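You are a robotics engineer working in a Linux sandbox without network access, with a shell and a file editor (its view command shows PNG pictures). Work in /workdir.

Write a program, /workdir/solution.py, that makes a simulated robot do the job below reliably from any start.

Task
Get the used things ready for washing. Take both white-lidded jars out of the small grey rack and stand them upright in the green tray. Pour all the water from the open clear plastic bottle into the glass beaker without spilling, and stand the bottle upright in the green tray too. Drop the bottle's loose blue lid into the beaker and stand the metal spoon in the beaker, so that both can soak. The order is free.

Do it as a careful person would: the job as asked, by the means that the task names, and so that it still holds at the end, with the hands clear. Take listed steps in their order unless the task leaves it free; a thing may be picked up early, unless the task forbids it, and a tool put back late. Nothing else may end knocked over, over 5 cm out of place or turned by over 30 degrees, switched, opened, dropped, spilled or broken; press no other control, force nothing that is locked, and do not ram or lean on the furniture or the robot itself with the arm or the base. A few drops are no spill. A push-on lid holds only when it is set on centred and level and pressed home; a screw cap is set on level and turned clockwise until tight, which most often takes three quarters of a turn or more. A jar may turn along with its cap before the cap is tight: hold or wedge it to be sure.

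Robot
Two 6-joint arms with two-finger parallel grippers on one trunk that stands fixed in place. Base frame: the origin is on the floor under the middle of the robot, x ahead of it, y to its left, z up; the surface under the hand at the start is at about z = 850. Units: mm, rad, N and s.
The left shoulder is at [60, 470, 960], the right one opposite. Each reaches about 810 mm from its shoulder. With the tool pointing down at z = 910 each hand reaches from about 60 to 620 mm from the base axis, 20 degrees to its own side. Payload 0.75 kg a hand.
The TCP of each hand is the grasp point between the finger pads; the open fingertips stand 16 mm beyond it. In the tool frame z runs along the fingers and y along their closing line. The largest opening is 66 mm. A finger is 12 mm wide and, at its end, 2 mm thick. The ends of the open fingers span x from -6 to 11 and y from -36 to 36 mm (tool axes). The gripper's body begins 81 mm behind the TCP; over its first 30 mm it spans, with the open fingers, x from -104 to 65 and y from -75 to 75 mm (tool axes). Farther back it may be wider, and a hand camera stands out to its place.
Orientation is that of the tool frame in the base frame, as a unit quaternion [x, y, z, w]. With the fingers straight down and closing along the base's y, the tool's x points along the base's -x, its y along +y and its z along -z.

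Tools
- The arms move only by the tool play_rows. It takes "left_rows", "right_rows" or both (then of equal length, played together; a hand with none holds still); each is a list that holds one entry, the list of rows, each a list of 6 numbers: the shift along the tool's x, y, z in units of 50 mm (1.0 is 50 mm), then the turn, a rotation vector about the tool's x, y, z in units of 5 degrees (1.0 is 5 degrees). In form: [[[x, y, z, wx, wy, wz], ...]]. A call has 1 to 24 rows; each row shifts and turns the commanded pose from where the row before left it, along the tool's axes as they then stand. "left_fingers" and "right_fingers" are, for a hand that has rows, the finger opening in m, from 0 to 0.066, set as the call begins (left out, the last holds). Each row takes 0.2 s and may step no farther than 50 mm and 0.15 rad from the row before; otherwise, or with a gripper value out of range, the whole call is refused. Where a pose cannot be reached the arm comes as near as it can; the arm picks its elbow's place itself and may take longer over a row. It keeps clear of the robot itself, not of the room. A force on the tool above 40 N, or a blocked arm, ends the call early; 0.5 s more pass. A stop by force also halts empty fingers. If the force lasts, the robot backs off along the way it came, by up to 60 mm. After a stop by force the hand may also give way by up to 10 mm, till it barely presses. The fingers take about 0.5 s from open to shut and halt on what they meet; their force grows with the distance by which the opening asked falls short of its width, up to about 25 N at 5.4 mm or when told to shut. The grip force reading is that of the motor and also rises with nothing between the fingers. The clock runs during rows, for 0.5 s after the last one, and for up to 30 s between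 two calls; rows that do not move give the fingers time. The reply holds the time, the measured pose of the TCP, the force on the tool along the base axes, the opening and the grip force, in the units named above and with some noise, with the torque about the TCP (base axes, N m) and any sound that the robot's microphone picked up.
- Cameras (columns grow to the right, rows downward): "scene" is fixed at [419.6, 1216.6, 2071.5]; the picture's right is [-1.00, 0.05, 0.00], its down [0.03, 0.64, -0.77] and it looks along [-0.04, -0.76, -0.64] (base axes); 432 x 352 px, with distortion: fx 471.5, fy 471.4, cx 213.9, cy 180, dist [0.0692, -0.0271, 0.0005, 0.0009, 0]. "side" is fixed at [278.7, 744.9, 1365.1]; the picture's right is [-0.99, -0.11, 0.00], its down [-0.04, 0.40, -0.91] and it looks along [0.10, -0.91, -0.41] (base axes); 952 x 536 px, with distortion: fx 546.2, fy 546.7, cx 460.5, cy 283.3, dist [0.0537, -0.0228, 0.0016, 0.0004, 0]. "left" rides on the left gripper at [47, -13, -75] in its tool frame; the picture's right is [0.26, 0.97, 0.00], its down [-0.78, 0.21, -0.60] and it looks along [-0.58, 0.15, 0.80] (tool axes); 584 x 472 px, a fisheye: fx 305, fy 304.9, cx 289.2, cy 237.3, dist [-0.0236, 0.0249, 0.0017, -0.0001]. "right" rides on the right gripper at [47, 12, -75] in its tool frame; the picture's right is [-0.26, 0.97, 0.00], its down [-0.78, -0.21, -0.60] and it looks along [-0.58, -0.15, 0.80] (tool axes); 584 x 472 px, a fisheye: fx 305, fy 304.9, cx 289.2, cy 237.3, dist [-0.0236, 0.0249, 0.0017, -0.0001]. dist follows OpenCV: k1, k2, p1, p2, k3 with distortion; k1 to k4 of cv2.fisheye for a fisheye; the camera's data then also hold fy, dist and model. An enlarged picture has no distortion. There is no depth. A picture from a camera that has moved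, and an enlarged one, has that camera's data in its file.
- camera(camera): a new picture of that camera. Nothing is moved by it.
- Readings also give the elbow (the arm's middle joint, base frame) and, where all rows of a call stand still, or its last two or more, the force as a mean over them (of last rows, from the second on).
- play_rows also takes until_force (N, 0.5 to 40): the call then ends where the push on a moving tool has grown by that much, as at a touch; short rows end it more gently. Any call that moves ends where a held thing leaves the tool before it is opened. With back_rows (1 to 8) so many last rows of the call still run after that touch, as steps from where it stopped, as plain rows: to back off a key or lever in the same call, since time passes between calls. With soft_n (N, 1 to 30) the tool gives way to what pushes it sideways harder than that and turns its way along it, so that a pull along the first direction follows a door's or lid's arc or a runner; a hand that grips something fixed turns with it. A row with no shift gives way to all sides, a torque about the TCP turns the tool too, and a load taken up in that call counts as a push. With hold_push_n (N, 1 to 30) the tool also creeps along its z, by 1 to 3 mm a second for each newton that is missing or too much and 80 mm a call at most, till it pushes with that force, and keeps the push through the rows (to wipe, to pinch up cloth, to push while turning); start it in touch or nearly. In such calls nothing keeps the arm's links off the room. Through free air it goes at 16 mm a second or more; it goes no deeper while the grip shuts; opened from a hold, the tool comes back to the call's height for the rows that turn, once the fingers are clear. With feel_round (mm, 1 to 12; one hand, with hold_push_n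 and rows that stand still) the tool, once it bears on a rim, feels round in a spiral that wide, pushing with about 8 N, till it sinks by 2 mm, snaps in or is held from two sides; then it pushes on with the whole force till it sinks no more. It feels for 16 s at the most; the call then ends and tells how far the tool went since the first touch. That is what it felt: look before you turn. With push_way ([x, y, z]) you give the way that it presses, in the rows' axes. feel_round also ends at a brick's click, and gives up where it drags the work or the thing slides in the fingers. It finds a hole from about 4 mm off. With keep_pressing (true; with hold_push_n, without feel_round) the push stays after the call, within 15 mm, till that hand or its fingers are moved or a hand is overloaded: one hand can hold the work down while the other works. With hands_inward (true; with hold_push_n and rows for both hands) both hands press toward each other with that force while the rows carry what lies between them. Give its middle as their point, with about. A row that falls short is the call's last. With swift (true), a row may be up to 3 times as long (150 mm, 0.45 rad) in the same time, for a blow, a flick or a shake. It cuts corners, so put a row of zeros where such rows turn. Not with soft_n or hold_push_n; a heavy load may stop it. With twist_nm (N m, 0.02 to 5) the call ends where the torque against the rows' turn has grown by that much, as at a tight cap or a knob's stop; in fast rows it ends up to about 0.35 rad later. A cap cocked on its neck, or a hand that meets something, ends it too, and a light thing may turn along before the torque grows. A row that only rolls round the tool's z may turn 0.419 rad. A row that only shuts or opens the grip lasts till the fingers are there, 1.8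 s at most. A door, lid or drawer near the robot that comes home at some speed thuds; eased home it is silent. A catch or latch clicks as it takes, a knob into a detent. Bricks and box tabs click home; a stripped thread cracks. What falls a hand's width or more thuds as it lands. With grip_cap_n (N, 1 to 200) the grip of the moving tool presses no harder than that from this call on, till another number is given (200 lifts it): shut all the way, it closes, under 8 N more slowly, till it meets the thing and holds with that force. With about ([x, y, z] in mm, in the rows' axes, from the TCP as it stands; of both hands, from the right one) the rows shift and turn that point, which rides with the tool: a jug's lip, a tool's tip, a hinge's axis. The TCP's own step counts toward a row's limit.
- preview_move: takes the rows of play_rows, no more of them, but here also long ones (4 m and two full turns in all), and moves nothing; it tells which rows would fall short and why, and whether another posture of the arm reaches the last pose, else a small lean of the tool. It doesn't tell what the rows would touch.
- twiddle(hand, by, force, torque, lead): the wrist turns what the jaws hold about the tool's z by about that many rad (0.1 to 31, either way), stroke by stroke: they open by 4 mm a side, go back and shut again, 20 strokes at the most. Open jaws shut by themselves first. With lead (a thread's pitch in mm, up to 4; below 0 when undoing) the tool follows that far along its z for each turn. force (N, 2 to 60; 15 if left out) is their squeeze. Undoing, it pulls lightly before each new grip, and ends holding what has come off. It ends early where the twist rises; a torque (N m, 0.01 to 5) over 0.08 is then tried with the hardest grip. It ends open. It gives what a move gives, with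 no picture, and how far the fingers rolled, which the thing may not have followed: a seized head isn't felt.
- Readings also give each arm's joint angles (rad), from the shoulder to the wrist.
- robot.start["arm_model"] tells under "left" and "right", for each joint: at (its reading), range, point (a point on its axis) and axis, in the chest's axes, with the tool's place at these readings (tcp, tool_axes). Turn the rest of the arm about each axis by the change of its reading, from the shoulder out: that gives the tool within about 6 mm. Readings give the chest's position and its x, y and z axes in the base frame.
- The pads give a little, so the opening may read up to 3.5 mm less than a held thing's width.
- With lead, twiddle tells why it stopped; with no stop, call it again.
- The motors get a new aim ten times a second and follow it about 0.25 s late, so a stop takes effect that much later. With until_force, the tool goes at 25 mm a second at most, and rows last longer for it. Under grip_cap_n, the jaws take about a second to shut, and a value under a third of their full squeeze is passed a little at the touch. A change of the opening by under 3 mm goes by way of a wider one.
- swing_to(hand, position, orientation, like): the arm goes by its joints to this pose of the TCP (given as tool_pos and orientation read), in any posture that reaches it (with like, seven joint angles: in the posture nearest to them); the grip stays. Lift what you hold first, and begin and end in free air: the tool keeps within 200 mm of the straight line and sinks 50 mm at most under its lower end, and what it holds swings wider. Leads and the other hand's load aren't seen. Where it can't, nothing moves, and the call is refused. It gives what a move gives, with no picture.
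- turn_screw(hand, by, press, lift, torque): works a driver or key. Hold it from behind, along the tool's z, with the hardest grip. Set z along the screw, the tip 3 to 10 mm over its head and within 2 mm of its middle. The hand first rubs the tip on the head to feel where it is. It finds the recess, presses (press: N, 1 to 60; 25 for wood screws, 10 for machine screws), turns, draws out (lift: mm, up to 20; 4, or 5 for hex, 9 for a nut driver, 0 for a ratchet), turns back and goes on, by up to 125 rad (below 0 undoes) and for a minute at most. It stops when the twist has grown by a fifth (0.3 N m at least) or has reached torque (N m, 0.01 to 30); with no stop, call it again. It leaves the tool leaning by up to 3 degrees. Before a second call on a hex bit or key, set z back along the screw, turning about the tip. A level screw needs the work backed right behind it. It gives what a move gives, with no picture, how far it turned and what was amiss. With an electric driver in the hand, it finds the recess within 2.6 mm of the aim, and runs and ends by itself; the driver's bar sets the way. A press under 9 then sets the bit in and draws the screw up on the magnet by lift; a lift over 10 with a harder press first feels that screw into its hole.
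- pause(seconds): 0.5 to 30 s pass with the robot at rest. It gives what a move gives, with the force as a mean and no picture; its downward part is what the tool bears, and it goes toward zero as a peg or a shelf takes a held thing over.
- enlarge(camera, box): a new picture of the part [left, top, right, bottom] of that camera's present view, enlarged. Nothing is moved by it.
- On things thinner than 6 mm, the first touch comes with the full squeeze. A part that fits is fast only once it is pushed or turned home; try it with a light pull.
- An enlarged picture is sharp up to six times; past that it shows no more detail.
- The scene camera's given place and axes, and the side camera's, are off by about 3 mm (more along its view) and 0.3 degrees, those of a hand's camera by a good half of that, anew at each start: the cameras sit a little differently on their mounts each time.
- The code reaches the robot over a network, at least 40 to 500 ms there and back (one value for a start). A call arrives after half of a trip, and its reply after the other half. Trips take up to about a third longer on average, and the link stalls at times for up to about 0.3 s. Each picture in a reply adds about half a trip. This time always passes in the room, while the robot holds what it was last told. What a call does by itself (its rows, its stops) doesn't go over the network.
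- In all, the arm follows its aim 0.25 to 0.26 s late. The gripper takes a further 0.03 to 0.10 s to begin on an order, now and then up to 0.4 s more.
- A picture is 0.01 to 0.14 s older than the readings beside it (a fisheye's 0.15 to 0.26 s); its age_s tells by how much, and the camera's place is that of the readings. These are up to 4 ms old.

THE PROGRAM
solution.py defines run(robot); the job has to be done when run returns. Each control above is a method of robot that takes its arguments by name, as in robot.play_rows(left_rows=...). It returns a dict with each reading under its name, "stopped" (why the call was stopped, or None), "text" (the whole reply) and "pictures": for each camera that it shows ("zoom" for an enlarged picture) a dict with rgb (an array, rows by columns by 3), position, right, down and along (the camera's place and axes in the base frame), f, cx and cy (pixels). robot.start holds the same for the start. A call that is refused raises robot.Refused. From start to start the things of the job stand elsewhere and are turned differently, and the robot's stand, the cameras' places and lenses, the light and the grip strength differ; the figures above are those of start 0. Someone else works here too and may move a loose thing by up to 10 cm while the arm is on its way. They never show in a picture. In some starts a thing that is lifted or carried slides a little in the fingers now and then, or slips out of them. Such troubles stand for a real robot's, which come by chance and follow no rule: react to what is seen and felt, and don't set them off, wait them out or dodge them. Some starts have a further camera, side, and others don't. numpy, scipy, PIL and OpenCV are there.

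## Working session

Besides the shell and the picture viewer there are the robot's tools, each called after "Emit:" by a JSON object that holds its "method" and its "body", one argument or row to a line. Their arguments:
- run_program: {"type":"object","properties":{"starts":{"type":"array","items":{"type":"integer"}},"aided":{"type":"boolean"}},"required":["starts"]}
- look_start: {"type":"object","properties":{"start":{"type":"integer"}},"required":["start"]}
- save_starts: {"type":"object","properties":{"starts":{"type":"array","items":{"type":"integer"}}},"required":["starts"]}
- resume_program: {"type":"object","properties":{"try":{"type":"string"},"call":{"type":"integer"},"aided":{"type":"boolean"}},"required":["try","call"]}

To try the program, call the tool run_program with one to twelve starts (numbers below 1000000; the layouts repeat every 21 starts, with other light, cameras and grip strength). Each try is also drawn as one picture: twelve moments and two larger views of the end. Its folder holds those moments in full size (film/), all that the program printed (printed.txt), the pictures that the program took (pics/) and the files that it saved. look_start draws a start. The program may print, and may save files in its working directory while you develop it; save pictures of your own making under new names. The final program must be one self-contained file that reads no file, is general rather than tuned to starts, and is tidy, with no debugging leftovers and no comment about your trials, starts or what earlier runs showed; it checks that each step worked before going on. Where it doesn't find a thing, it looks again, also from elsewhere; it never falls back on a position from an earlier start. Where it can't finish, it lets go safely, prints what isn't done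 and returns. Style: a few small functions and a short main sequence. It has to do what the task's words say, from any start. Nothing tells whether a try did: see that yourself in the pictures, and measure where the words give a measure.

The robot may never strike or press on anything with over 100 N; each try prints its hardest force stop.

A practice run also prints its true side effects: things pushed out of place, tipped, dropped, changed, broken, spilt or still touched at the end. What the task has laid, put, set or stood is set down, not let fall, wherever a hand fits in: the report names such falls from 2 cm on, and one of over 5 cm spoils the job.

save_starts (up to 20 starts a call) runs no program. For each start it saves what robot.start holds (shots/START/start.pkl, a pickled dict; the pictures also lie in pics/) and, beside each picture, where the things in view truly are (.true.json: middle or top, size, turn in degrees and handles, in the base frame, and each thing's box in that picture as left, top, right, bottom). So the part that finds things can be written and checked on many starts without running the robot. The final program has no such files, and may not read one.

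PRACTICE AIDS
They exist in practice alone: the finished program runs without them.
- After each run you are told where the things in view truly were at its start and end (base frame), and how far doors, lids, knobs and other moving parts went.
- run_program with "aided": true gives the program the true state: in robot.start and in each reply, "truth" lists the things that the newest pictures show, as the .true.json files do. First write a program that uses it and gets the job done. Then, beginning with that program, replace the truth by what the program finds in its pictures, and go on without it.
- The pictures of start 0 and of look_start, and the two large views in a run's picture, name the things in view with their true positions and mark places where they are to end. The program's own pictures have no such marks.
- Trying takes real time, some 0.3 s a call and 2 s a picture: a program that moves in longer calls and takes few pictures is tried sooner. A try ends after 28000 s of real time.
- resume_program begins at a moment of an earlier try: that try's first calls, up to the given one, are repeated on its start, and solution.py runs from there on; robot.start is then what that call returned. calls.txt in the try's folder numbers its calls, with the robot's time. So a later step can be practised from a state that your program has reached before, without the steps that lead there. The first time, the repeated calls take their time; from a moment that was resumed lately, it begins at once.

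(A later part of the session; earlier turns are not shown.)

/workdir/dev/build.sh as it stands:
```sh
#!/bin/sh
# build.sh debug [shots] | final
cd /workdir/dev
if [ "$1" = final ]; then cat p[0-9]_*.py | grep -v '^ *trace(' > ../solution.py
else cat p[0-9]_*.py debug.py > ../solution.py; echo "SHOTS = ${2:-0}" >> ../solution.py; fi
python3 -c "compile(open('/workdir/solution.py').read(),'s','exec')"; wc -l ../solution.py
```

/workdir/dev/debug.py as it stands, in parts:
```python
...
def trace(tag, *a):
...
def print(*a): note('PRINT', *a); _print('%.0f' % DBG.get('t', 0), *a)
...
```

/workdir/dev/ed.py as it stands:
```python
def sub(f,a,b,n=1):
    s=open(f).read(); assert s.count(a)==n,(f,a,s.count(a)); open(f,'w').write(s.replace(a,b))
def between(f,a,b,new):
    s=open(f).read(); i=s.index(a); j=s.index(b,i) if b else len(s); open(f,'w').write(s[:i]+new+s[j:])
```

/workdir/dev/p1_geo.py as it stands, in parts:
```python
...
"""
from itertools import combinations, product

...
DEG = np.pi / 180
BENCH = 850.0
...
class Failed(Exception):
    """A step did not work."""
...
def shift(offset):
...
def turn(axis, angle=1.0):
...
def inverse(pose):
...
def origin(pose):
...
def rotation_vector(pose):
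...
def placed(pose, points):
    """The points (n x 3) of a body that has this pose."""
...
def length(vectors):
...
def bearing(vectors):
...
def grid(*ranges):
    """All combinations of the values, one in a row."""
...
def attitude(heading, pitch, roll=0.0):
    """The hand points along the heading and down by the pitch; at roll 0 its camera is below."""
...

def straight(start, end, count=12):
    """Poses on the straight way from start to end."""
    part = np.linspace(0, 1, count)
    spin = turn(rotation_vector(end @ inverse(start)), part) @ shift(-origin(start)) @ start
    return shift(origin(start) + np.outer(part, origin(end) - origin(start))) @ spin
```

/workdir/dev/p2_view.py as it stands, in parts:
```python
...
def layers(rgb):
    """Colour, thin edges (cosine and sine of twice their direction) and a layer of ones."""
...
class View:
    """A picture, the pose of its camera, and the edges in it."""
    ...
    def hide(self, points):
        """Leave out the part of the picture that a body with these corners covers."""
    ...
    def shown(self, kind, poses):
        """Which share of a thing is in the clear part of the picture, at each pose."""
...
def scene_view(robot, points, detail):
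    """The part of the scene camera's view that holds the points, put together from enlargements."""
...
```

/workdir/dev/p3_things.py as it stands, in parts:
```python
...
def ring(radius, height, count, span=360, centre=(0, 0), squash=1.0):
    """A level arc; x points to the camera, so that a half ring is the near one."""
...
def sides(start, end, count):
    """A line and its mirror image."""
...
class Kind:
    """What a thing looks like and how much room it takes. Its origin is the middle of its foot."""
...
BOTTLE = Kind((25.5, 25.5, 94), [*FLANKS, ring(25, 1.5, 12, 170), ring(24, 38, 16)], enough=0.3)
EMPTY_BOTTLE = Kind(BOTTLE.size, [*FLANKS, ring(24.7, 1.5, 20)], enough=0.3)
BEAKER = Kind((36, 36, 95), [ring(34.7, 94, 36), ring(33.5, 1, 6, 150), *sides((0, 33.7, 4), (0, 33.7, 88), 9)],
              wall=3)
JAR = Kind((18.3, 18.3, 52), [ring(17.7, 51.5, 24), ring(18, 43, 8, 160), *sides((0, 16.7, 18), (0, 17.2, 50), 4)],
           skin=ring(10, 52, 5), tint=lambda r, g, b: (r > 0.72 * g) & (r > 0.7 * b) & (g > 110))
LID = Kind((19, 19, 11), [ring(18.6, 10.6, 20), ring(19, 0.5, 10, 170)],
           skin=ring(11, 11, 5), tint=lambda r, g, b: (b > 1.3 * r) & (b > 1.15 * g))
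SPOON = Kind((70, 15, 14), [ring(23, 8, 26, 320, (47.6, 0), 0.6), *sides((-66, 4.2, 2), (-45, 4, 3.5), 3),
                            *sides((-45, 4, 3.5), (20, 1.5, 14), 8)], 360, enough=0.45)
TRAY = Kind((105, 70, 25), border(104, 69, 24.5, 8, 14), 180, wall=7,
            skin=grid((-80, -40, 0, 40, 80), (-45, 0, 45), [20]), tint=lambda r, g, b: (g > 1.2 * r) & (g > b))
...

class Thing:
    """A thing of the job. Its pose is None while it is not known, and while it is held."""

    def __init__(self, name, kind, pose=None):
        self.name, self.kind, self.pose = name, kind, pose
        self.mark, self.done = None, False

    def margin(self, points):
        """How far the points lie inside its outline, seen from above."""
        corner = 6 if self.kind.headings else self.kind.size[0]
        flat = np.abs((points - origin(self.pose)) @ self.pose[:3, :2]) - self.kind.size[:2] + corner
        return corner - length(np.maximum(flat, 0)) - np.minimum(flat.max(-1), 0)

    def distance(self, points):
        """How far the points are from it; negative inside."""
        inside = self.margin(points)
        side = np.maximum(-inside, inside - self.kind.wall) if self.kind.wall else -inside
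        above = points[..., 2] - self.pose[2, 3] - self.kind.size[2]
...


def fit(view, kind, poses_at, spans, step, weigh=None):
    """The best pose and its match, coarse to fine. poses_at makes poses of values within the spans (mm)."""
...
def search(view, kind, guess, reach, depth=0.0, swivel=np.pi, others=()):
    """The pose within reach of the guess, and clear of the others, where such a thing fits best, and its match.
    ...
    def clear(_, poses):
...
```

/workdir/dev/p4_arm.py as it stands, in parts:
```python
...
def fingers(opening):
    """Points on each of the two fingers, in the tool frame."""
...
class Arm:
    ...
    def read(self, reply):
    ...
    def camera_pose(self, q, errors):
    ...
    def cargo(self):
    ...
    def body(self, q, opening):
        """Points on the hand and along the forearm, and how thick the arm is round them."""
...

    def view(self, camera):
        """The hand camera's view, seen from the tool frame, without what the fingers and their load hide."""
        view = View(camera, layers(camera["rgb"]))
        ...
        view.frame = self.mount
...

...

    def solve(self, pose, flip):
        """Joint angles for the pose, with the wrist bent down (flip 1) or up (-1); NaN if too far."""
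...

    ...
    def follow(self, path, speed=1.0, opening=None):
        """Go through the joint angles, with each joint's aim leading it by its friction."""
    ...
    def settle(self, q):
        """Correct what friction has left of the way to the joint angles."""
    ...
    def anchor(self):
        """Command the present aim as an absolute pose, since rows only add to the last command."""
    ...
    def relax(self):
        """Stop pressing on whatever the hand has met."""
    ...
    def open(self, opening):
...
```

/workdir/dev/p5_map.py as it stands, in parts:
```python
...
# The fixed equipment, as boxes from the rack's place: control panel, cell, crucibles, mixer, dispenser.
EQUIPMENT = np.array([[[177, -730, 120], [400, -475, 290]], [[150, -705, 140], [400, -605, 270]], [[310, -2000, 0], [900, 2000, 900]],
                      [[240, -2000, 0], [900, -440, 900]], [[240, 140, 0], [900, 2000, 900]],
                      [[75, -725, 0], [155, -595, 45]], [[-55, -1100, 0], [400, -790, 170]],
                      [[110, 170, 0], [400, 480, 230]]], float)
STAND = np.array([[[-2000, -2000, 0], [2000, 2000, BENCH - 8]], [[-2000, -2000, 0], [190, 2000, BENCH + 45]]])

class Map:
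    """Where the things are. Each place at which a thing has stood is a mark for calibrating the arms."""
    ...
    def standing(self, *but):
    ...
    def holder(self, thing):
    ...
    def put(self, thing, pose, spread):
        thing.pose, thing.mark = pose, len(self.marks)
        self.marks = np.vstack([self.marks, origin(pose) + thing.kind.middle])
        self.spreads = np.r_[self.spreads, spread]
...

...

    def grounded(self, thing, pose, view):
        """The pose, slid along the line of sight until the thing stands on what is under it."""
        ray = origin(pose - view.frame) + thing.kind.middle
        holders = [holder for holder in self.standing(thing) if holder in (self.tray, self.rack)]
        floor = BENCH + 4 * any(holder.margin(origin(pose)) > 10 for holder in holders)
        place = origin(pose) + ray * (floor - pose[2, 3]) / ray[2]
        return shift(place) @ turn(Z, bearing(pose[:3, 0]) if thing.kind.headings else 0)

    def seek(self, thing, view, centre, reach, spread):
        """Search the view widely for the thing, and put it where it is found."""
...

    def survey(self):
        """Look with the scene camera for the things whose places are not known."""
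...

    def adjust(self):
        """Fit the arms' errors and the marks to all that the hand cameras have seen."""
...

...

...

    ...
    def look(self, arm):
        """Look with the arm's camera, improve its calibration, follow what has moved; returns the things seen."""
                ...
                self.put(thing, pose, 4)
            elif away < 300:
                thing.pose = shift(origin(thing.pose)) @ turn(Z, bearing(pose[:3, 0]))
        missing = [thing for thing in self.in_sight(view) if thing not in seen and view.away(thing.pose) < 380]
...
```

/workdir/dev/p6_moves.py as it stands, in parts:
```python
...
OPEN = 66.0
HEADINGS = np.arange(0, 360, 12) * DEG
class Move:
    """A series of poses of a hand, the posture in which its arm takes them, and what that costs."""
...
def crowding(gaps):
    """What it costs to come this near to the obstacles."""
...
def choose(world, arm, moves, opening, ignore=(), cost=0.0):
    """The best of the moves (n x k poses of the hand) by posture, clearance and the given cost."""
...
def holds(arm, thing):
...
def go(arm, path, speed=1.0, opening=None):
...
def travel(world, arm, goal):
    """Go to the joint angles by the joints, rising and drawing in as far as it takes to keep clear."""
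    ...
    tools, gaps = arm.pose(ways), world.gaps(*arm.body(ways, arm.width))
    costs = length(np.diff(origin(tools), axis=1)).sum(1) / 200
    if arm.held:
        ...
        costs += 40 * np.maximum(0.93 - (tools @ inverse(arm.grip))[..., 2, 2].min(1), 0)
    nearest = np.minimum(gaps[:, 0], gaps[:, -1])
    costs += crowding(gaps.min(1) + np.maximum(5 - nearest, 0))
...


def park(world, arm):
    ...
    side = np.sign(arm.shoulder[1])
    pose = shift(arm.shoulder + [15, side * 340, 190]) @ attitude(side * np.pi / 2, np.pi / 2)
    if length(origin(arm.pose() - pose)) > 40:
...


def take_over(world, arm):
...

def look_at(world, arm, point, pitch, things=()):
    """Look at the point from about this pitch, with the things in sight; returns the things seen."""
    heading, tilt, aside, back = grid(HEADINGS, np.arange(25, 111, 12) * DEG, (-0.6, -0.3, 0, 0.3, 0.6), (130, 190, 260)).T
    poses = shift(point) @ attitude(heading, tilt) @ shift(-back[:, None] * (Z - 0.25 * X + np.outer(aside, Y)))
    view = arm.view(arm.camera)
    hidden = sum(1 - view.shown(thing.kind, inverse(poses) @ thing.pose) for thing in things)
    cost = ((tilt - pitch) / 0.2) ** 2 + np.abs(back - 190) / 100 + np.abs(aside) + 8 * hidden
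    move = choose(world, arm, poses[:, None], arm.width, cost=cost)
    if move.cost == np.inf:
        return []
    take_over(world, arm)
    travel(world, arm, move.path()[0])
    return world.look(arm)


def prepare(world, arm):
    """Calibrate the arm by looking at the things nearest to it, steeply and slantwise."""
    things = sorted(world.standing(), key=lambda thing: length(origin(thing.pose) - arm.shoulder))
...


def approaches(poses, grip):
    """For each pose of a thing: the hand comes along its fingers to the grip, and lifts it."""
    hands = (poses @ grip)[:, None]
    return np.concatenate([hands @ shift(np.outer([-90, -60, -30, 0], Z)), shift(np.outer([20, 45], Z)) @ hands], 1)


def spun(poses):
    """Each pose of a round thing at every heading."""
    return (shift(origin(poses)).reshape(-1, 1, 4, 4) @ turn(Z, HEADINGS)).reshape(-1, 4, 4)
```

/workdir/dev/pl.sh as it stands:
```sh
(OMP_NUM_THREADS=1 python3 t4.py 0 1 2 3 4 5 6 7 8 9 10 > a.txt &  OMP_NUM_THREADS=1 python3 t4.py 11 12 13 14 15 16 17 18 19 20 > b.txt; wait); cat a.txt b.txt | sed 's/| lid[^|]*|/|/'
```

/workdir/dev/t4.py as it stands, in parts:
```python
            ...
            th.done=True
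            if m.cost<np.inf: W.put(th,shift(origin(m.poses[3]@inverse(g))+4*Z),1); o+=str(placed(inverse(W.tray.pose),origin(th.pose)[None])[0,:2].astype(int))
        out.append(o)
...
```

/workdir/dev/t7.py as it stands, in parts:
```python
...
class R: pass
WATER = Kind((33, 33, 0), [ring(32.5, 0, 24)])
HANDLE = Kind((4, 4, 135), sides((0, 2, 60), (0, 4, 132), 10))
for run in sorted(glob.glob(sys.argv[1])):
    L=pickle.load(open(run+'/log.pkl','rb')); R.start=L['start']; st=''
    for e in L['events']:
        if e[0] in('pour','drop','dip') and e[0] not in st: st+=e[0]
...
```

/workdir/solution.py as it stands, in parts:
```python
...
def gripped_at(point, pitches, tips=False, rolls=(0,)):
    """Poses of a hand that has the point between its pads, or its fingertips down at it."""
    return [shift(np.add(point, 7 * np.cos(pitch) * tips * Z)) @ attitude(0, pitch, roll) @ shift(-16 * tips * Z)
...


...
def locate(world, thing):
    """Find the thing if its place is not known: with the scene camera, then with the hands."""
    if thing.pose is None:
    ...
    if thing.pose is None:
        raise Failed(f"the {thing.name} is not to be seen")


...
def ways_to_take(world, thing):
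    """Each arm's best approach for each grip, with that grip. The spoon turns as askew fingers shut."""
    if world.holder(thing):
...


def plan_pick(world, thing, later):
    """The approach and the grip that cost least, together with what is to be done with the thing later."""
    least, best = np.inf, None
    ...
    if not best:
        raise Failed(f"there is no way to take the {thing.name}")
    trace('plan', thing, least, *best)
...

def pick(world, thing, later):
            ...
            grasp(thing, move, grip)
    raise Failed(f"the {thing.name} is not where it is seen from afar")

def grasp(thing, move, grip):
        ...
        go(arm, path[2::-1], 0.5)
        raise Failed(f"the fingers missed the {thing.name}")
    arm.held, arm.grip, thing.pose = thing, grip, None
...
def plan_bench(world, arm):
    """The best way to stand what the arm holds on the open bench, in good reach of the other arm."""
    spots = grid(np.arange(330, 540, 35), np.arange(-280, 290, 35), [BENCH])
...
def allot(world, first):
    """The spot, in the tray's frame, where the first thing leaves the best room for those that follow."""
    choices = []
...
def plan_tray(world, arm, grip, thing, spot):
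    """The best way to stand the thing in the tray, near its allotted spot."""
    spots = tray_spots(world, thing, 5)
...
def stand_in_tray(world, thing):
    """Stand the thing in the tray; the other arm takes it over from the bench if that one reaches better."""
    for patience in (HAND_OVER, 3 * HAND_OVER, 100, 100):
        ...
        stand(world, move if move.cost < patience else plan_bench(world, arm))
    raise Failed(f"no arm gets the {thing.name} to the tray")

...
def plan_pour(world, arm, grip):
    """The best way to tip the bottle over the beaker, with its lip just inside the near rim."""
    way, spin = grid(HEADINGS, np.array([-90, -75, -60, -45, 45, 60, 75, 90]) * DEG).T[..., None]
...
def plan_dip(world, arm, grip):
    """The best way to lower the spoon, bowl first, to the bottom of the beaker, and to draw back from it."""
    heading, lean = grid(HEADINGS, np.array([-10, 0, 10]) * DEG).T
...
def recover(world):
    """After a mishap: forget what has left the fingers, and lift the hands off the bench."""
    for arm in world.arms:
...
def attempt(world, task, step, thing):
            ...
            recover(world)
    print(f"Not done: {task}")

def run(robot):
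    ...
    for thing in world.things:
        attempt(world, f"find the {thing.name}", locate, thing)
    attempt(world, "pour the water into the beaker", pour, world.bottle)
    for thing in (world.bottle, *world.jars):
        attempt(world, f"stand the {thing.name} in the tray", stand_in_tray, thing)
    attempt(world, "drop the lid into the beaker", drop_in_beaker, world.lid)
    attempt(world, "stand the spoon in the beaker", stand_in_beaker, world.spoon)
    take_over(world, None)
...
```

```bash
cd /workdir/dev && mkdir -p old && cp p*.py old/ && python3 - <<'EOF'
from ed import *
between('p1_geo.py','def straight(',None,'')
s=open('p1_geo.py').read().rstrip('\n')+'\n\n\n'; open('p1_geo.py','w').write(s)

# things
sub('p3_things.py','''

class Thing:''','''WATER = Kind((33, 33, 0), [ring(32.5, 0, 24)])
HANDLE = Kind((4, 4, 135), sides((0, 2, 60), (0, 4, 132), 10), enough=0.5)


class Thing:''')
sub('p3_things.py','''    def margin(self, points):''','''    def moved(self, earlier):
        """How far any part of it is from where it would be in the earlier pose."""
        return length(placed(self.pose, self.kind.hull) - placed(earlier, self.kind.hull)).max()

    def margin(self, points):''')

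# arm
between('p4_arm.py','    def view(self, camera):','    def solve(','''    def lean(self, poses):
        """By how much a bottle of water in this hand leans, at each pose of the hand."""
        if not (self.held and self.held.kind is BOTTLE):
            return np.zeros(poses.shape[:-2])
        return np.arccos(np.minimum((poses @ inverse(self.grip))[..., 2, 2], 1))

    def view(self, without_cargo=True):
        """The hand camera's last view, seen from the tool frame, without what the fingers hide."""
        camera = self.camera
        view = View(camera, layers(camera["rgb"]))
        rows, columns = np.indices(view.clear.shape[:2])
        view.clear[np.hypot(columns - camera["cx"], rows - camera["cy"]) > 1.04 * camera["f"]] = 0
        view.frame = self.mount
        for finger in fingers(self.width - 3):
            view.hide(np.vstack([finger + X, finger[-6:] * [1, 1.2, 1.45]]))
        if self.held and without_cargo:
            view.hide(self.cargo())
        return view

    def follow_slide(self):
        """Correct the grip if the held thing has clearly slid or turned between the pads."""
        def slid(values):
            return shift(values * [1, 0, 1]) @ turn(Y, values[:, 1] / 60) @ inverse(self.grip)

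        view, kind = self.view(without_cargo=False), self.held.kind
        pose, score = fit(view, kind, slid, (16, 20, 16), 2.0, lambda values, _: 1 - length(values) / 150)
        if score > max(fit(view, kind, slid, (2, 2, 2), 1.0)[1] + 0.07, kind.enough + 0.03):
            trace('  slid', score, origin(pose - inverse(self.grip)), rotation_vector(pose @ self.grip) / DEG)
            self.grip = inverse(pose)

    def picture(self):
        self.read(self.robot.pause(seconds=0.5))
        self.camera = self.robot.camera(camera=self.name)["pictures"][self.name]
        if self.held and self.held.kind in (BOTTLE, EMPTY_BOTTLE):
            self.follow_slide()
        view = self.view()
        view.frame = self.camera_pose(self.joints, self.errors)
        return view

''')

# map
sub('p5_map.py','''EQUIPMENT = np.array([[[177, -730, 120], [400, -475, 290]], [[150, -705, 140], [400, -605, 270]], [[310, -2000, 0], [900, 2000, 900]],
                      [[240, -2000, 0], [900, -440, 900]], [[240, 140, 0], [900, 2000, 900]],
                      [[75, -725, 0], [155, -595, 45]], [[-55, -1100, 0], [400, -790, 170]],
                      [[110, 170, 0], [400, 480, 230]]], float)
''','''EQUIPMENT = np.array([[[177, -730, 120], [400, -475, 290]], [[150, -705, 140], [400, -605, 270]],
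                      [[310, -2000, 0], [900, 2000, 900]], [[240, -2000, 0], [900, -440, 900]],
                      [[240, 140, 0], [900, 2000, 900]], [[75, -725, 0], [155, -595, 45]],
                      [[-55, -1100, 0], [400, -790, 170]], [[110, 170, 0], [400, 480, 230]]], float)
''')
sub('p5_map.py','''        thing.pose, thing.mark = pose, len(self.marks)
''','''        thing.pose = shift(origin(pose)) @ turn(Z, bearing(pose[:3, 0]) if thing.kind.headings else 0)
        thing.mark = len(self.marks)
''')
between('p5_map.py','    def grounded(','    def seek(','''    def grounded(self, thing, pose, view):
        """The pose, moved to stand on what is under it: along the line of sight if that is steep."""
        ray = origin(pose - view.frame) + thing.kind.middle
        holders = [holder for holder in self.standing(thing) if holder in (self.tray, self.rack)]
        rise = BENCH + 4 * any(holder.margin(origin(pose)) > 10 for holder in holders) - pose[2, 3]
        return shift([*ray[:2] * rise * ray[2] / (ray[2] ** 2 + 0.1 * ray @ ray), rise]) @ pose

''')
sub('p5_map.py','''    def adjust(self):''','''    def glance(self, thing):
        """How far from its place the scene camera sees the thing; NaN if it does not see it near there."""
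        reach = 110 + thing.kind.size[0]
        view = scene_view(self.robot, origin(thing.pose) + grid((-reach, reach), (-reach, reach), (0, 100)), 1.0)
        pose, score = search(view, thing.kind, thing.pose, 110, others=self.standing(thing))
        trace('  seek', thing, score, pose, view)
        return length(origin(pose - thing.pose)) if score > thing.kind.enough else np.nan

    def adjust(self):''')
sub('p5_map.py','''            elif away < 300:
''','''            elif away < 300 and thing.kind.headings:
''')

# moves
between('p6_moves.py','''    costs = length(np.diff(origin(tools)''','''    nearest = ''','''    lean = arm.lean(tools).max(1)
    costs = length(np.diff(origin(tools), axis=1)).sum(1) / 200 + np.where(lean < 50 * DEG, 15 * lean ** 2, np.inf)
    if arm.held:
        gaps = np.minimum(gaps, world.gaps(placed(tools, arm.cargo()), 0))
''')
sub('p6_moves.py','''attitude(side * np.pi / 2, np.pi / 2)''','''attitude(side * np.pi / 2, (50 if arm.held else 90) * DEG)''')
between('p6_moves.py','def look_at(','def prepare(','''def look_at(world, arm, point, pitch, things=()):
    """Look at the point from about this pitch, with the things in sight; returns the things seen."""
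    tilts, asides = np.arange(25, 111, 12) * DEG, np.linspace(-0.6, 0.6, 5)
    heading, tilt, aside, back = grid(HEADINGS, tilts, asides, (130, 190, 260)).T
    poses = shift(point) @ attitude(heading, tilt) @ shift(-back[:, None] * (Z - 0.25 * X + np.outer(aside, Y)))
    view = arm.view()
    hidden = sum(1 - view.shown(thing.kind, inverse(poses) @ thing.pose) for thing in things)
    cost = ((tilt - pitch) / 0.2) ** 2 + np.abs(back - 190) / 100 + np.abs(aside) + 8 * hidden
    move = choose(world, arm, poses[:, None], arm.width, cost=np.where(arm.lean(poses) < 32 * DEG, cost, np.inf))
    if move.cost == np.inf:
        return []
    take_over(world, arm)
    travel(world, arm, move.path()[0])
    return world.look(arm)


''')
between('p6_moves.py','def approaches(','def spun(','''def approaches(poses, grip):
    """For each pose of a thing: the hand faces its middle, comes along its fingers to the grip, and lifts it."""
    hands = (poses @ grip)[:, None]
    facing = poses[:, None] @ shift(-grip[0, 3] * X) @ grip @ shift(-90 * Z)
    return np.concatenate([facing, hands @ shift(np.outer([-60, -30, 0], Z)), shift(np.outer([20, 45], Z)) @ hands], 1)


def deliveries(poses, grip):
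    """For each pose of a thing: the hand lowers it there in two steps, and draws back along its fingers."""
    return approaches(poses, grip)[:, ::-1]


''')
EOF
cat > p7_job.py <<'EOF'


# ------------------------------------------------------------------------------ pick and place

def gripped_at(point, pitches, tips=False, rolls=(0,)):
    """Poses of a hand that has the point between its pads, or its fingertips down at it."""
    return [shift(np.add(point, 7 * np.cos(pitch) * tips * Z)) @ attitude(0, pitch, roll) @ shift(-16 * tips * Z)
            for pitch, roll in grid(pitches, rolls) * DEG]


GRIPS = {JAR: gripped_at((0, 0, 46), (28, 40, 52, 66, 80)),
         BOTTLE: gripped_at((0, 0, 42), (25, 32, 40)) + gripped_at((0, 0, 52), [20]),
         LID: gripped_at((0, 0, 0), (90, 75, 60), tips=True),
         SPOON: gripped_at((-34, 0, -2), (45, 58, 70, 82), tips=True, rolls=(0, 180))
         + gripped_at((-46, 0, -2), (78, 90), tips=True, rolls=(0, 180))}
GRIPS[EMPTY_BOTTLE] = GRIPS[BOTTLE]
HAND_OVER = 12.0        # what it costs to pass a thing on by way of the bench


def nearest_arm(world, point):
    return min(world.arms, key=lambda arm: length(arm.shoulder - point))


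def locate(world, thing):
    """Find the thing if its place is not known: with the scene camera, then with the hands."""
    if thing.pose is None:
        take_over(world, None)
        world.survey()
    for point in grid((370, 560), (190, 10, -170, -350), [BENCH]):
        if thing.pose is None:
            arm = nearest_arm(world, point)
            prepare(world, arm)
            look_at(world, arm, point, 70 * DEG)
            world.seek(thing, world.view, point, 130, 4)
    if thing.pose is None:
        raise Failed(f"the {thing.name} is not to be seen")


def confirm(world, arm, thing, pitch=62 * DEG):
    """See with this hand where the thing is now, or else find it afresh."""
    locate(world, thing)
    if thing not in look_at(world, arm, origin(thing.pose) + thing.kind.middle, pitch, [thing]):
        thing.pose = None
        locate(world, thing)


def ways_to_take(world, thing):
    """Each arm's best approach for each grip, with that grip. The spoon turns as askew fingers shut."""
    if world.holder(thing):
        return [(Move(world.holder(thing), cost=0), world.holder(thing).grip)]
    poses, cost = spun(thing.pose), 0
    if thing.kind is SPOON:
        skews = np.array([0, -12, 12]) * DEG
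        poses, cost = thing.pose @ shift(-40 * X) @ turn(Z, skews) @ shift(40 * X), 12 * np.abs(skews)
    ways = [(choose(world, arm, approaches(poses, grip), OPEN, [thing], cost), grip)
            for arm in world.arms for grip in GRIPS[thing.kind]]
    return sorted(ways, key=lambda way: way[0].cost)


def plan_pick(world, thing, later):
    """The approach and the grip that cost least, together with what is to be done with the thing later."""
    least, best = np.inf, None
    for move, grip in ways_to_take(world, thing):
        cost = move.cost + later(move.arm, grip) if move.cost < least else np.inf
        if cost < least:
            least, best = cost, (move, grip)
    if not best:
        raise Failed(f"there is no way to take the {thing.name}")
    trace('plan', thing, least, *best)
    return best


def grasp(thing, move, grip):
    """Make the approach, shut the fingers on the thing and lift it."""
    arm, path = move.arm, move.path()
    go(arm, path[:4], 0.5, 36 if thing.kind is SPOON else min(2 * thing.kind.size[1] + 24, OPEN))
    trace('reach', thing, arm, path[3])
    if thing.kind in (LID, SPOON):
        arm.relax()
    else:
        arm.settle(path[3])
    arm.open(0)
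    trace('grasp', thing, arm, path[3])
    thing.pose = None
    if not holds(arm, thing):
        arm.open(OPEN)
        go(arm, path[2::-1], 0.5)
        raise Failed(f"the fingers missed the {thing.name}")
    arm.held, arm.grip = thing, grip
    go(arm, path[4:], 0.4)


def pick(world, thing, later):
    """Take the thing up, once it has been seen in its place from close by; returns the arm that holds it."""
    for _ in range(5):
        if not world.holder(thing):
            locate(world, thing)
            prepare(world, plan_pick(world, thing, later)[0].arm)
            locate(world, thing)
            (move, grip), planned = plan_pick(world, thing, later), thing.pose
            take_over(world, move.arm)
            travel(world, move.arm, move.path()[0])
            if thing not in world.look(move.arm):
                confirm(world, move.arm, thing, 80 * DEG)
            if thing.moved(planned) < 12:
                move.poses = thing.pose @ inverse(planned) @ move.poses
                travel(world, move.arm, move.path()[0])
                grasp(thing, move, grip)
        if world.holder(thing):
            return world.holder(thing)
    raise Failed(f"the {thing.name} is not where it is seen from afar")


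def carry(world, arm, target, plan):
    """Bring what the hand holds to the start of the planned move; plan again if it slides or the target moves."""
    confirm(world, arm, target)
    for tries in range(4):
        move, grip, planned = plan(arm, arm.grip), arm.grip, target.pose
        travel(world, arm, move.path()[0])
        world.look(arm)
        if not tries and world.glance(target) > 10:
            confirm(world, arm, target)
        elif arm.grip is grip and target.moved(planned) < 7:
            return move
    raise Failed(f"the {arm.held.name} or the {target.name} does not stay in place")


def release(move):
    """Lower what the hand holds by the move, let go of it and draw back."""
    arm, path = move.arm, move.path()
    go(arm, path[:3], 0.33)
    trace({'lid': 'drop', 'spoon': 'dip'}.get(arm.held.name, 'stand'), arm.held, arm, path[2])
    arm.relax()
    arm.held = None
    arm.open(min(arm.width + 18, OPEN))
    go(arm, path[3:], 0.45)
    arm.open(OPEN)


def plan_stand(world, arm, grip, thing, spots, cost=0.0):
    """The best way to stand the thing on one of the spots, pressing it down a little."""
    cost = cost + crowding(world.gaps(spots[:, None] + thing.kind.hull, 8, thing, world.tray)[:, 1:])
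    free = cost < np.inf
    if not free.any():
        return Move(arm)
    moves = deliveries(spun(shift(spots[free] - 4 * Z)), grip)
    return choose(world, arm, moves, 2 * thing.kind.size[1] + 14, [thing], np.repeat(cost[free], len(HEADINGS)))


def plan_bench(world, arm):
    """The best way to stand what the arm holds on the open bench, in good reach of the other arm."""
    spots = grid(np.arange(330, 540, 35), np.arange(-280, 290, 35), [BENCH])
    if world.tray.pose is not None:
        spots = spots[world.tray.margin(spots) < -60]
    cost = np.abs(length(spots - arm.shoulder * [1, -1, 1]) - 520) / 40
    return plan_stand(world, arm, arm.grip, arm.held, spots, cost)


def stand(world, move):
    """Set what the hand holds down by the move, and see that it stands."""
    arm, thing = move.arm, move.arm.held
    release(move)
    world.put(thing, shift(4 * Z) @ move.poses[2] @ inverse(arm.grip), 4)
    if thing not in world.look(arm):
        confirm(world, arm, thing, 80 * DEG)


def put_aside(world, thing):
    """Set the thing down on the bench if a hand still holds it."""
    if world.holder(thing):
        move = plan_bench(world, world.holder(thing))
        travel(world, move.arm, move.path()[0])
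        stand(world, move)


# -------------------------------------------------------------------------------------- tray

def tray_spots(world, thing, count):
    long, wide = TRAY.size[:2] - TRAY.wall - thing.kind.size[0] - 14
    return placed(world.tray.pose, grid(np.linspace(-long, long, 2 * count - 1), np.linspace(-wide, wide, count), [4]))


def allot(world, first):
    """The spot, in the tray's frame, where the first thing leaves the best room for those that follow."""
    choices = []
    for thing in [first] + [jar for jar in world.standing(first) if jar.kind is JAR and not jar.done]:
        ways, options = ways_to_take(world, thing), []
        for spot in tray_spots(world, thing, 3):
            cost, move = min(((min(take.cost, HAND_OVER), plan_stand(world, take.arm, grip, thing, spot[None]))
                              for take, grip in ways), key=lambda pair: pair[0] + pair[1].cost)
            hand = move.arm.body(move.path(), OPEN - 14)[0].reshape(-1, 3) if move.cost < np.inf else spot
            options.append((min(cost + move.cost, 50), Thing(thing.name, thing.kind, shift(spot)),
                            np.vstack([hand, spot + thing.kind.hull * 1.4])))
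        choices.append(options)

    def total(choice):
        return sum(option[0] for option in choice) + sum(
            min(crowding(one[1].distance(other[2]).min(keepdims=True)), 50) for one, other in combinations(choice, 2))

    return origin(inverse(world.tray.pose) @ min(product(*choices), key=total)[0][1].pose)


def plan_tray(world, arm, grip, thing, spot):
    """The best way to stand the thing in the tray, near its allotted spot."""
    spots = tray_spots(world, thing, 5)
    return plan_stand(world, arm, grip, thing, spots, length(spots - placed(world.tray.pose, spot[None])) / 4)


def in_tray(world, thing):
    locate(world, world.tray)
    if not world.holder(thing):
        locate(world, thing)
        thing.done = world.tray.margin(origin(thing.pose)) > thing.kind.size[0]
    return thing.done


def stand_in_tray(world, thing):
    """Stand the thing in the tray; the other arm takes it over from the bench if that one reaches better."""
    def plan(arm, grip):
        move = plan_tray(world, arm, grip, thing, spot)
        trace('tray', move.cost, spot)
        return move if move.cost < patience else plan_bench(world, arm)

    for patience in (HAND_OVER, 3 * HAND_OVER, 100):
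        if in_tray(world, thing):
            return
        spot = allot(world, thing)
        arm = pick(world, thing, lambda arm, grip: min(plan_tray(world, arm, grip, thing, spot).cost, patience))
        stand(world, carry(world, arm, world.tray, plan))
    if not in_tray(world, thing):
        raise Failed(f"no arm gets the {thing.name} to the tray")


def check_in_tray(world, thing):
    """See that the thing still stands in the tray, and stand it there again if not."""
    if thing.done and not world.glance(thing) < 10:
        thing.done = False
        confirm(world, nearest_arm(world, origin(thing.pose)), thing, 80 * DEG)
        stand_in_tray(world, thing)


# ------------------------------------------------------------------------------------ beaker

LIP = np.array([16.3, 0, 94])
TILTS = np.linspace(0, 135, 19)
LIP_OVER_RIM = np.interp(TILTS, (0, 30, 45, 60, 75, 90, 110), (115, 92, 66, 46, 32, 24, 20))


def check_beaker(world, arm, what, test):
    """Look into the beaker till the test, given the view and the beaker's pose, finds what should be in it."""
    for pitch in (80, 62, 95):
        confirm(world, arm, world.beaker, pitch * DEG)
        if test(world.view, world.beaker.pose):
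            return
    raise Failed(f"the {what} is not seen in the beaker")


def water_risen(view, beaker):
    surface = fit(view, WATER, lambda values: beaker @ shift(values + 42 * Z), (1, 1, 26), 2.0)[0]
    trace('  water', surface[2, 3] - BENCH)
    return surface[2, 3] > BENCH + 40


def lid_afloat(view, beaker):
    trace('  lid', fit(view, LID, lambda values: beaker @ shift(values + 26 * Z), (14, 14, 24), 3.0)[1])
    return fit(view, LID, lambda values: beaker @ shift(values + 26 * Z), (14, 14, 24), 3.0)[1] > 0.25


def handle_rises(view, beaker):
    def leaning(values):
        return beaker @ shift(values[:, :2] @ [X, Y]) @ turn(values[:, 2:] @ [X, Y] / 100)

    trace('  handle', fit(view, HANDLE, leaning, (16, 16, 35, 35), 4.0)[1])
    return fit(view, HANDLE, leaning, (16, 16, 35, 35), 4.0)[1] > HANDLE.enough


def plan_pour(world, arm, grip):
    """The best way to tip the bottle over the beaker, with its lip just inside the near rim."""
    way, spin = grid(HEADINGS, np.array([-90, -75, -60, -45, 45, 60, 75, 90]) * DEG).T[..., None]
    lips = shift(np.outer(LIP_OVER_RIM + BEAKER.size[2], Z) - 10 * X) @ turn(Y, TILTS * DEG) @ shift(-LIP)
    return choose(world, arm, world.beaker.pose @ turn(Z, way) @ lips @ turn(Z, spin) @ grip, 51, [world.bottle])


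def pour(world, bottle):
    """Empty the bottle into the beaker, in one go so that no water runs down its side."""
    for thing in (world.tray, world.beaker, bottle):
        if not world.holder(thing):
            locate(world, thing)
    spot = allot(world, bottle)
    arm = pick(world, bottle, lambda arm, grip: plan_pour(world, arm, grip).cost
               + min(plan_tray(world, arm, grip, bottle, spot).cost, HAND_OVER))
    path = carry(world, arm, world.beaker, partial(plan_pour, world)).path()
    go(arm, path[TILTS < 65], 0.7)
    trace('pour', bottle, arm, path[8])
    go(arm, path[TILTS > 65], 0.6)
    world.robot.pause(seconds=3)
    trace('pour', bottle, arm, path[18])
    go(arm, path[::-1], 0.8)
    bottle.kind = EMPTY_BOTTLE
    check_beaker(world, arm, "poured water", water_risen)


def plan_drop(world, arm, grip):
    """The best way to hold the lid just over the beaker's mouth."""
    moves = deliveries(spun(shift((BEAKER.size[2] + 4) * Z) @ world.beaker.pose), grip)
    return choose(world, arm, moves, 54, [world.lid])


def plan_dip(world, arm, grip):
    """The best way to lower the spoon, bowl first, to the bottom of the beaker, and to draw back from it."""
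    heading, lean = grid(HEADINGS, np.array([-10, 0, 10]) * DEG).T
    spoons = world.beaker.pose @ shift(56 * Z) @ turn(Z, heading) @ turn(Y, np.pi / 2 + lean) @ shift([-25, 0, -7])
    down = spoons[:, None] @ shift(np.outer([-115, -55, 0], X)) @ grip
    moves = np.concatenate([down, down[:, -1:] @ shift(np.outer([-35, -70], Z))], 1)
    return choose(world, arm, moves, 24, [world.spoon], 3 * np.abs(lean))


def put_in_beaker(world, thing, plan):
    locate(world, world.beaker)
    arm = pick(world, thing, lambda arm, grip: plan(world, arm, grip).cost)
    release(carry(world, arm, world.beaker, partial(plan, world)))
    return arm


def drop_in_beaker(world, lid):
    check_beaker(world, put_in_beaker(world, lid, plan_drop), "lid", lid_afloat)
    lid.done = True


def stand_in_beaker(world, spoon):
    arm = put_in_beaker(world, spoon, plan_dip)
    world.boxes = np.vstack([world.boxes, [origin(world.beaker.pose) + [[-50, -50, 0], [50, 50, 150]]]])
    check_beaker(world, arm, "spoon", handle_rises)
    spoon.done = True


# --------------------------------------------------------------------------------------- job

def recover(world):
    """After a mishap: forget what has left the fingers, and lift the hands off the bench."""
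    for arm in world.arms:
        if not (arm.held and holds(arm, arm.held)):
            arm.held = None
            arm.open(OPEN)
        if arm.pose()[2, 3] < BENCH + 130:
            arm.follow(arm.joints[None] - [0, 0.17, 0, 0, 0, 0], 0.5)


def succeeds(world, step, thing):
    """Do a step, and try again after a mishap."""
    for _ in range(4):
        try:
            step(world, thing)
            return True
        except (Failed, world.robot.Refused) as error:
            print(f"Trouble: {error}")
            trace('trouble')
            recover(world)
    return False


def attempt(world, task, step, thing):
    if not succeeds(world, step, thing):
        print(f"Not done: {task}")
        succeeds(world, put_aside, thing)


def run(robot):
    world = Map(robot)
    trace('world', world)
    for arm in world.arms:
        arm.anchor()
    for thing in world.things:
        attempt(world, f"find the {thing.name}", locate, thing)
    attempt(world, "pour the water into the beaker", pour, world.bottle)
    for thing in (world.bottle, *world.jars):
        attempt(world, f"stand the {thing.name} in the tray", stand_in_tray, thing)
    attempt(world, "drop the lid into the beaker", drop_in_beaker, world.lid)
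    attempt(world, "stand the spoon in the beaker", stand_in_beaker, world.spoon)
    for thing in (world.bottle, *world.jars):
        attempt(world, "move the hands clear", take_over, None)
        attempt(world, f"keep the {thing.name} in the tray", check_in_tray, thing)
    attempt(world, "move the hands clear", take_over, None)
EOF
python3 - <<'EOF'
from ed import *
sub('p1_geo.py','from itertools import','from functools import partial\nfrom itertools import')
sub('t4.py','m.poses[3]','m.poses[2]')
EOF
./build.sh debug 1 && ./pl.sh
```

```text
1283 ../solution.pybash: ./pl.sh: Permission denied
```

```bash
cd /workdir/dev && python3 - <<'EOF'
from ed import *
between('p7_job.py','def put_aside(','# ------------------------------------------------------------------------------------','''def put_aside(world, arm):
    """Set down on the bench what the hand still holds."""
    if arm.held:
        move = plan_bench(world, arm)
        travel(world, arm, move.path()[0])
        stand(world, move)


''')
sub('p7_job.py','''        succeeds(world, put_aside, thing)
''','''        for arm in world.arms:
            succeeds(world, put_aside, arm)
''')
sub('p7_job.py','''        attempt(world, "move the hands clear", take_over, None)
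        attempt(world, f"keep''','''        attempt(world, f"keep''')
sub('p7_job.py','''    if thing.done and not world.glance(thing) < 10:''','''    take_over(world, None)
    if thing.done and not world.glance(thing) < 10:''')
EOF
./build.sh debug 1 && sh pl.sh
```

```text
1284 ../solution.py
0 | bot r p20 [1F spoo60] pour[3 beak12] [3 tray15][58 23] | fir l p40 [1 rack21] [1 bott18][-32  30] | sec l p52 [1 rack20] [0 tray25][  0 -30] | spo r p58 [5 stan26] [1 beak21] 5s
1 | bot r p40 [1 sw24] pour[2 beak15] [1 beak25][29  0] | fir l p40 [1 rack21] [2 beak18][-65   0] | sec l p80 [1 rack20] [INF] | spo r p58 [5 cruc28] [1 beak21] 6s
2 | bot l p20 [5 beak20] pour[3 beak12] [2F tray16][-58   0] | fir l p66 [1 rack20] [1 bott21][ 32 -30] | sec l p52 [1 rack20] [10 bott6][32 30] | spo r p58 [5 stan53] [1 beak21] 6s
3 | bot r p20 [1F pane37] pour[3 beak12] [5 tray18][-58   0] | fir l p52 [1 rack20] [2 tray15][ 32 -30] | sec l p66 [1 rack20] [1 tray25][32 30] | spo r p78 [5 pane52] [1F beak23] 7s
4 | bot r p40 [1 beak47] pour[2 beak15] [1 tray20][58  0] | fir l p40 [1 rack21] [2 bott17][-32  30] | sec l p52 [1 rack20] [1 tray23][-32 -30] | spo r p90 [8 beak19] [2F beak18] 6s
5 | bot r p20 [1F pane21] pour[3 beak12] [5 pane14][58 23] | fir l p40 [1 rack21] [1 bott20][-32  30] | sec l p52 [1 rack20] [1 tray24][  0 -30] | spo r p78 [5 stan73] [1 pane23] 7s
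6 | bot r p40 [1 tray35] pour[2 beak15] [1 tray20][58  0] | fir l p40 [1 rack21] [2 bott18][-32  30] | sec l p52 [1 rack20] [1 tray23][-32 -30] | spo r p78 [5 stan40] [1 beak24] 6s
7 | bot r p40 [1 beak26] pour[2 beak15] [1 tray19][58  0] | fir l p52 [1 rack20] [2 tray13][-65  30] | sec r p52 [1 rack20] [1 tray24][-32 -30] | spo r p45 [5 cruc27] [1 beak24] 7s
8 | bot r p20 [1F spoo40] pour[3 beak12] [3F tray18][-58   0] | fir l p40 [1 rack21] [2 tray16][ 32 -30] | sec l p66 [1 rack20] [2 tray25][32 30] | spo r p78 [5 beak66] [1F beak23] 8s
9 | bot l p20 [1F beak24] pour[3 beak12] [2F tray15][58 23] | fir l p66 [1 rack20] [1 tray23][  0 -30] | sec l p66 [1 rack20] [0 tray24][-65   0] | spo r p78 [5 stan39] [1 beak24] 10s
10 | bot r p20 [1F pane37] pour[3 beak12] [2F tray15][58 23] | fir l p40 [1 rack21] [1 tray20][-32  30] | sec l p52 [1 rack20] [1 tray23][  0 -30] | spo r p78 [5 stan23] [1 beak24] 8s
11 | bot r p20 [1F pane24] pour[3 beak12] [2F tray15][-58  23] | fir r p52 [3 seco16] [1 tray24][65  0] | sec r p66 [1 rack20] [1 firs18][  0 -30] | spo r p90 [9 cruc8] [2F beak18] 6s
12 | bot r p40 [1 pane26] pour[2 beak15] [INF] | fir l p52 [1 rack20] [0 tray29][32  0] | sec l p66 [1 rack20] [0 firs29][-32   0] | spo r p78 [5 stan31] [1 beak24] 7s
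13 | bot r p40 [1 pane25] pour[2 beak15] [2 tray14][-58   0] | fir l p40 [1 rack21] [3 tray12][ 65 -30] | sec l p52 [1 rack20] [2 tray19][32 30] | spo r p45 [5 stan36] [1 beak24] 5s
14 | bot r p20 [1F spoo40] pour[3 beak12] [4 tray19][-58   0] | fir l p40 [1 rack21] [2 tray17][ 32 -30] | sec l p52 [1 rack20] [1 tray24][32 30] | spo r p78 [5 stan74] [1 beak24] 5s
15 | bot r p20 [1F pane32] pour[3 beak12] [4 tray18][ 58 -23] | fir l p52 [1 rack20] [2 tray12][-65  30] | sec l p66 [1 rack20] [1 tray19][-32 -30] | spo r p58 [5 pane32] [1 beak21] 6s
16 | bot r p20 [1F spoo32] pour[3 beak12] [2 tray18][58  0] | fir l p40 [1 rack21] [2 tray18][-32  30] | sec l p52 [1 rack20] [1 tray22][-32 -30] | spo r p78 [5 stan44] [1 beak24] 7s
17 | bot r p20 [1F spoo32] pour[3 beak12] [2 tray18][-29  23] | fir l p28 [1F rack23] [3 tray14][ 32 -30] | sec r p52 [2 rack20] [2 tray13][65 30] | spo r p78 [5 sw23] [1 beak23] 6s
18 | bot r p20 [1F pane27] pour[3 beak12] [2F tray17][ 58 -23] | fir l p40 [1 rack21] [2 tray15][-32  30] | sec l p52 [1 rack20] [1 tray23][-32 -30] | spo r p58 [5 cruc26] [1 beak21] 8s
19 | bot r p40 [1 tray26] pour[2 beak15] [1 tray24][-29   0] | fir l p40 [1 rack21] [1 tray20][65  0] | sec l p80 [1 rack20] [INF] | spo r p45 [5 cruc33] [1 beak24] 8s
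20 | bot r p40 [1 tray36] pour[2 beak15] [1 tray17][ 0 23] | fir l p52 [1 rack20] [2 tray22][-65   0] | sec r p52 [1 rack20] [2 tray18][65  0] | spo r p90 [5 beak25] [2F beak18] 8s
```

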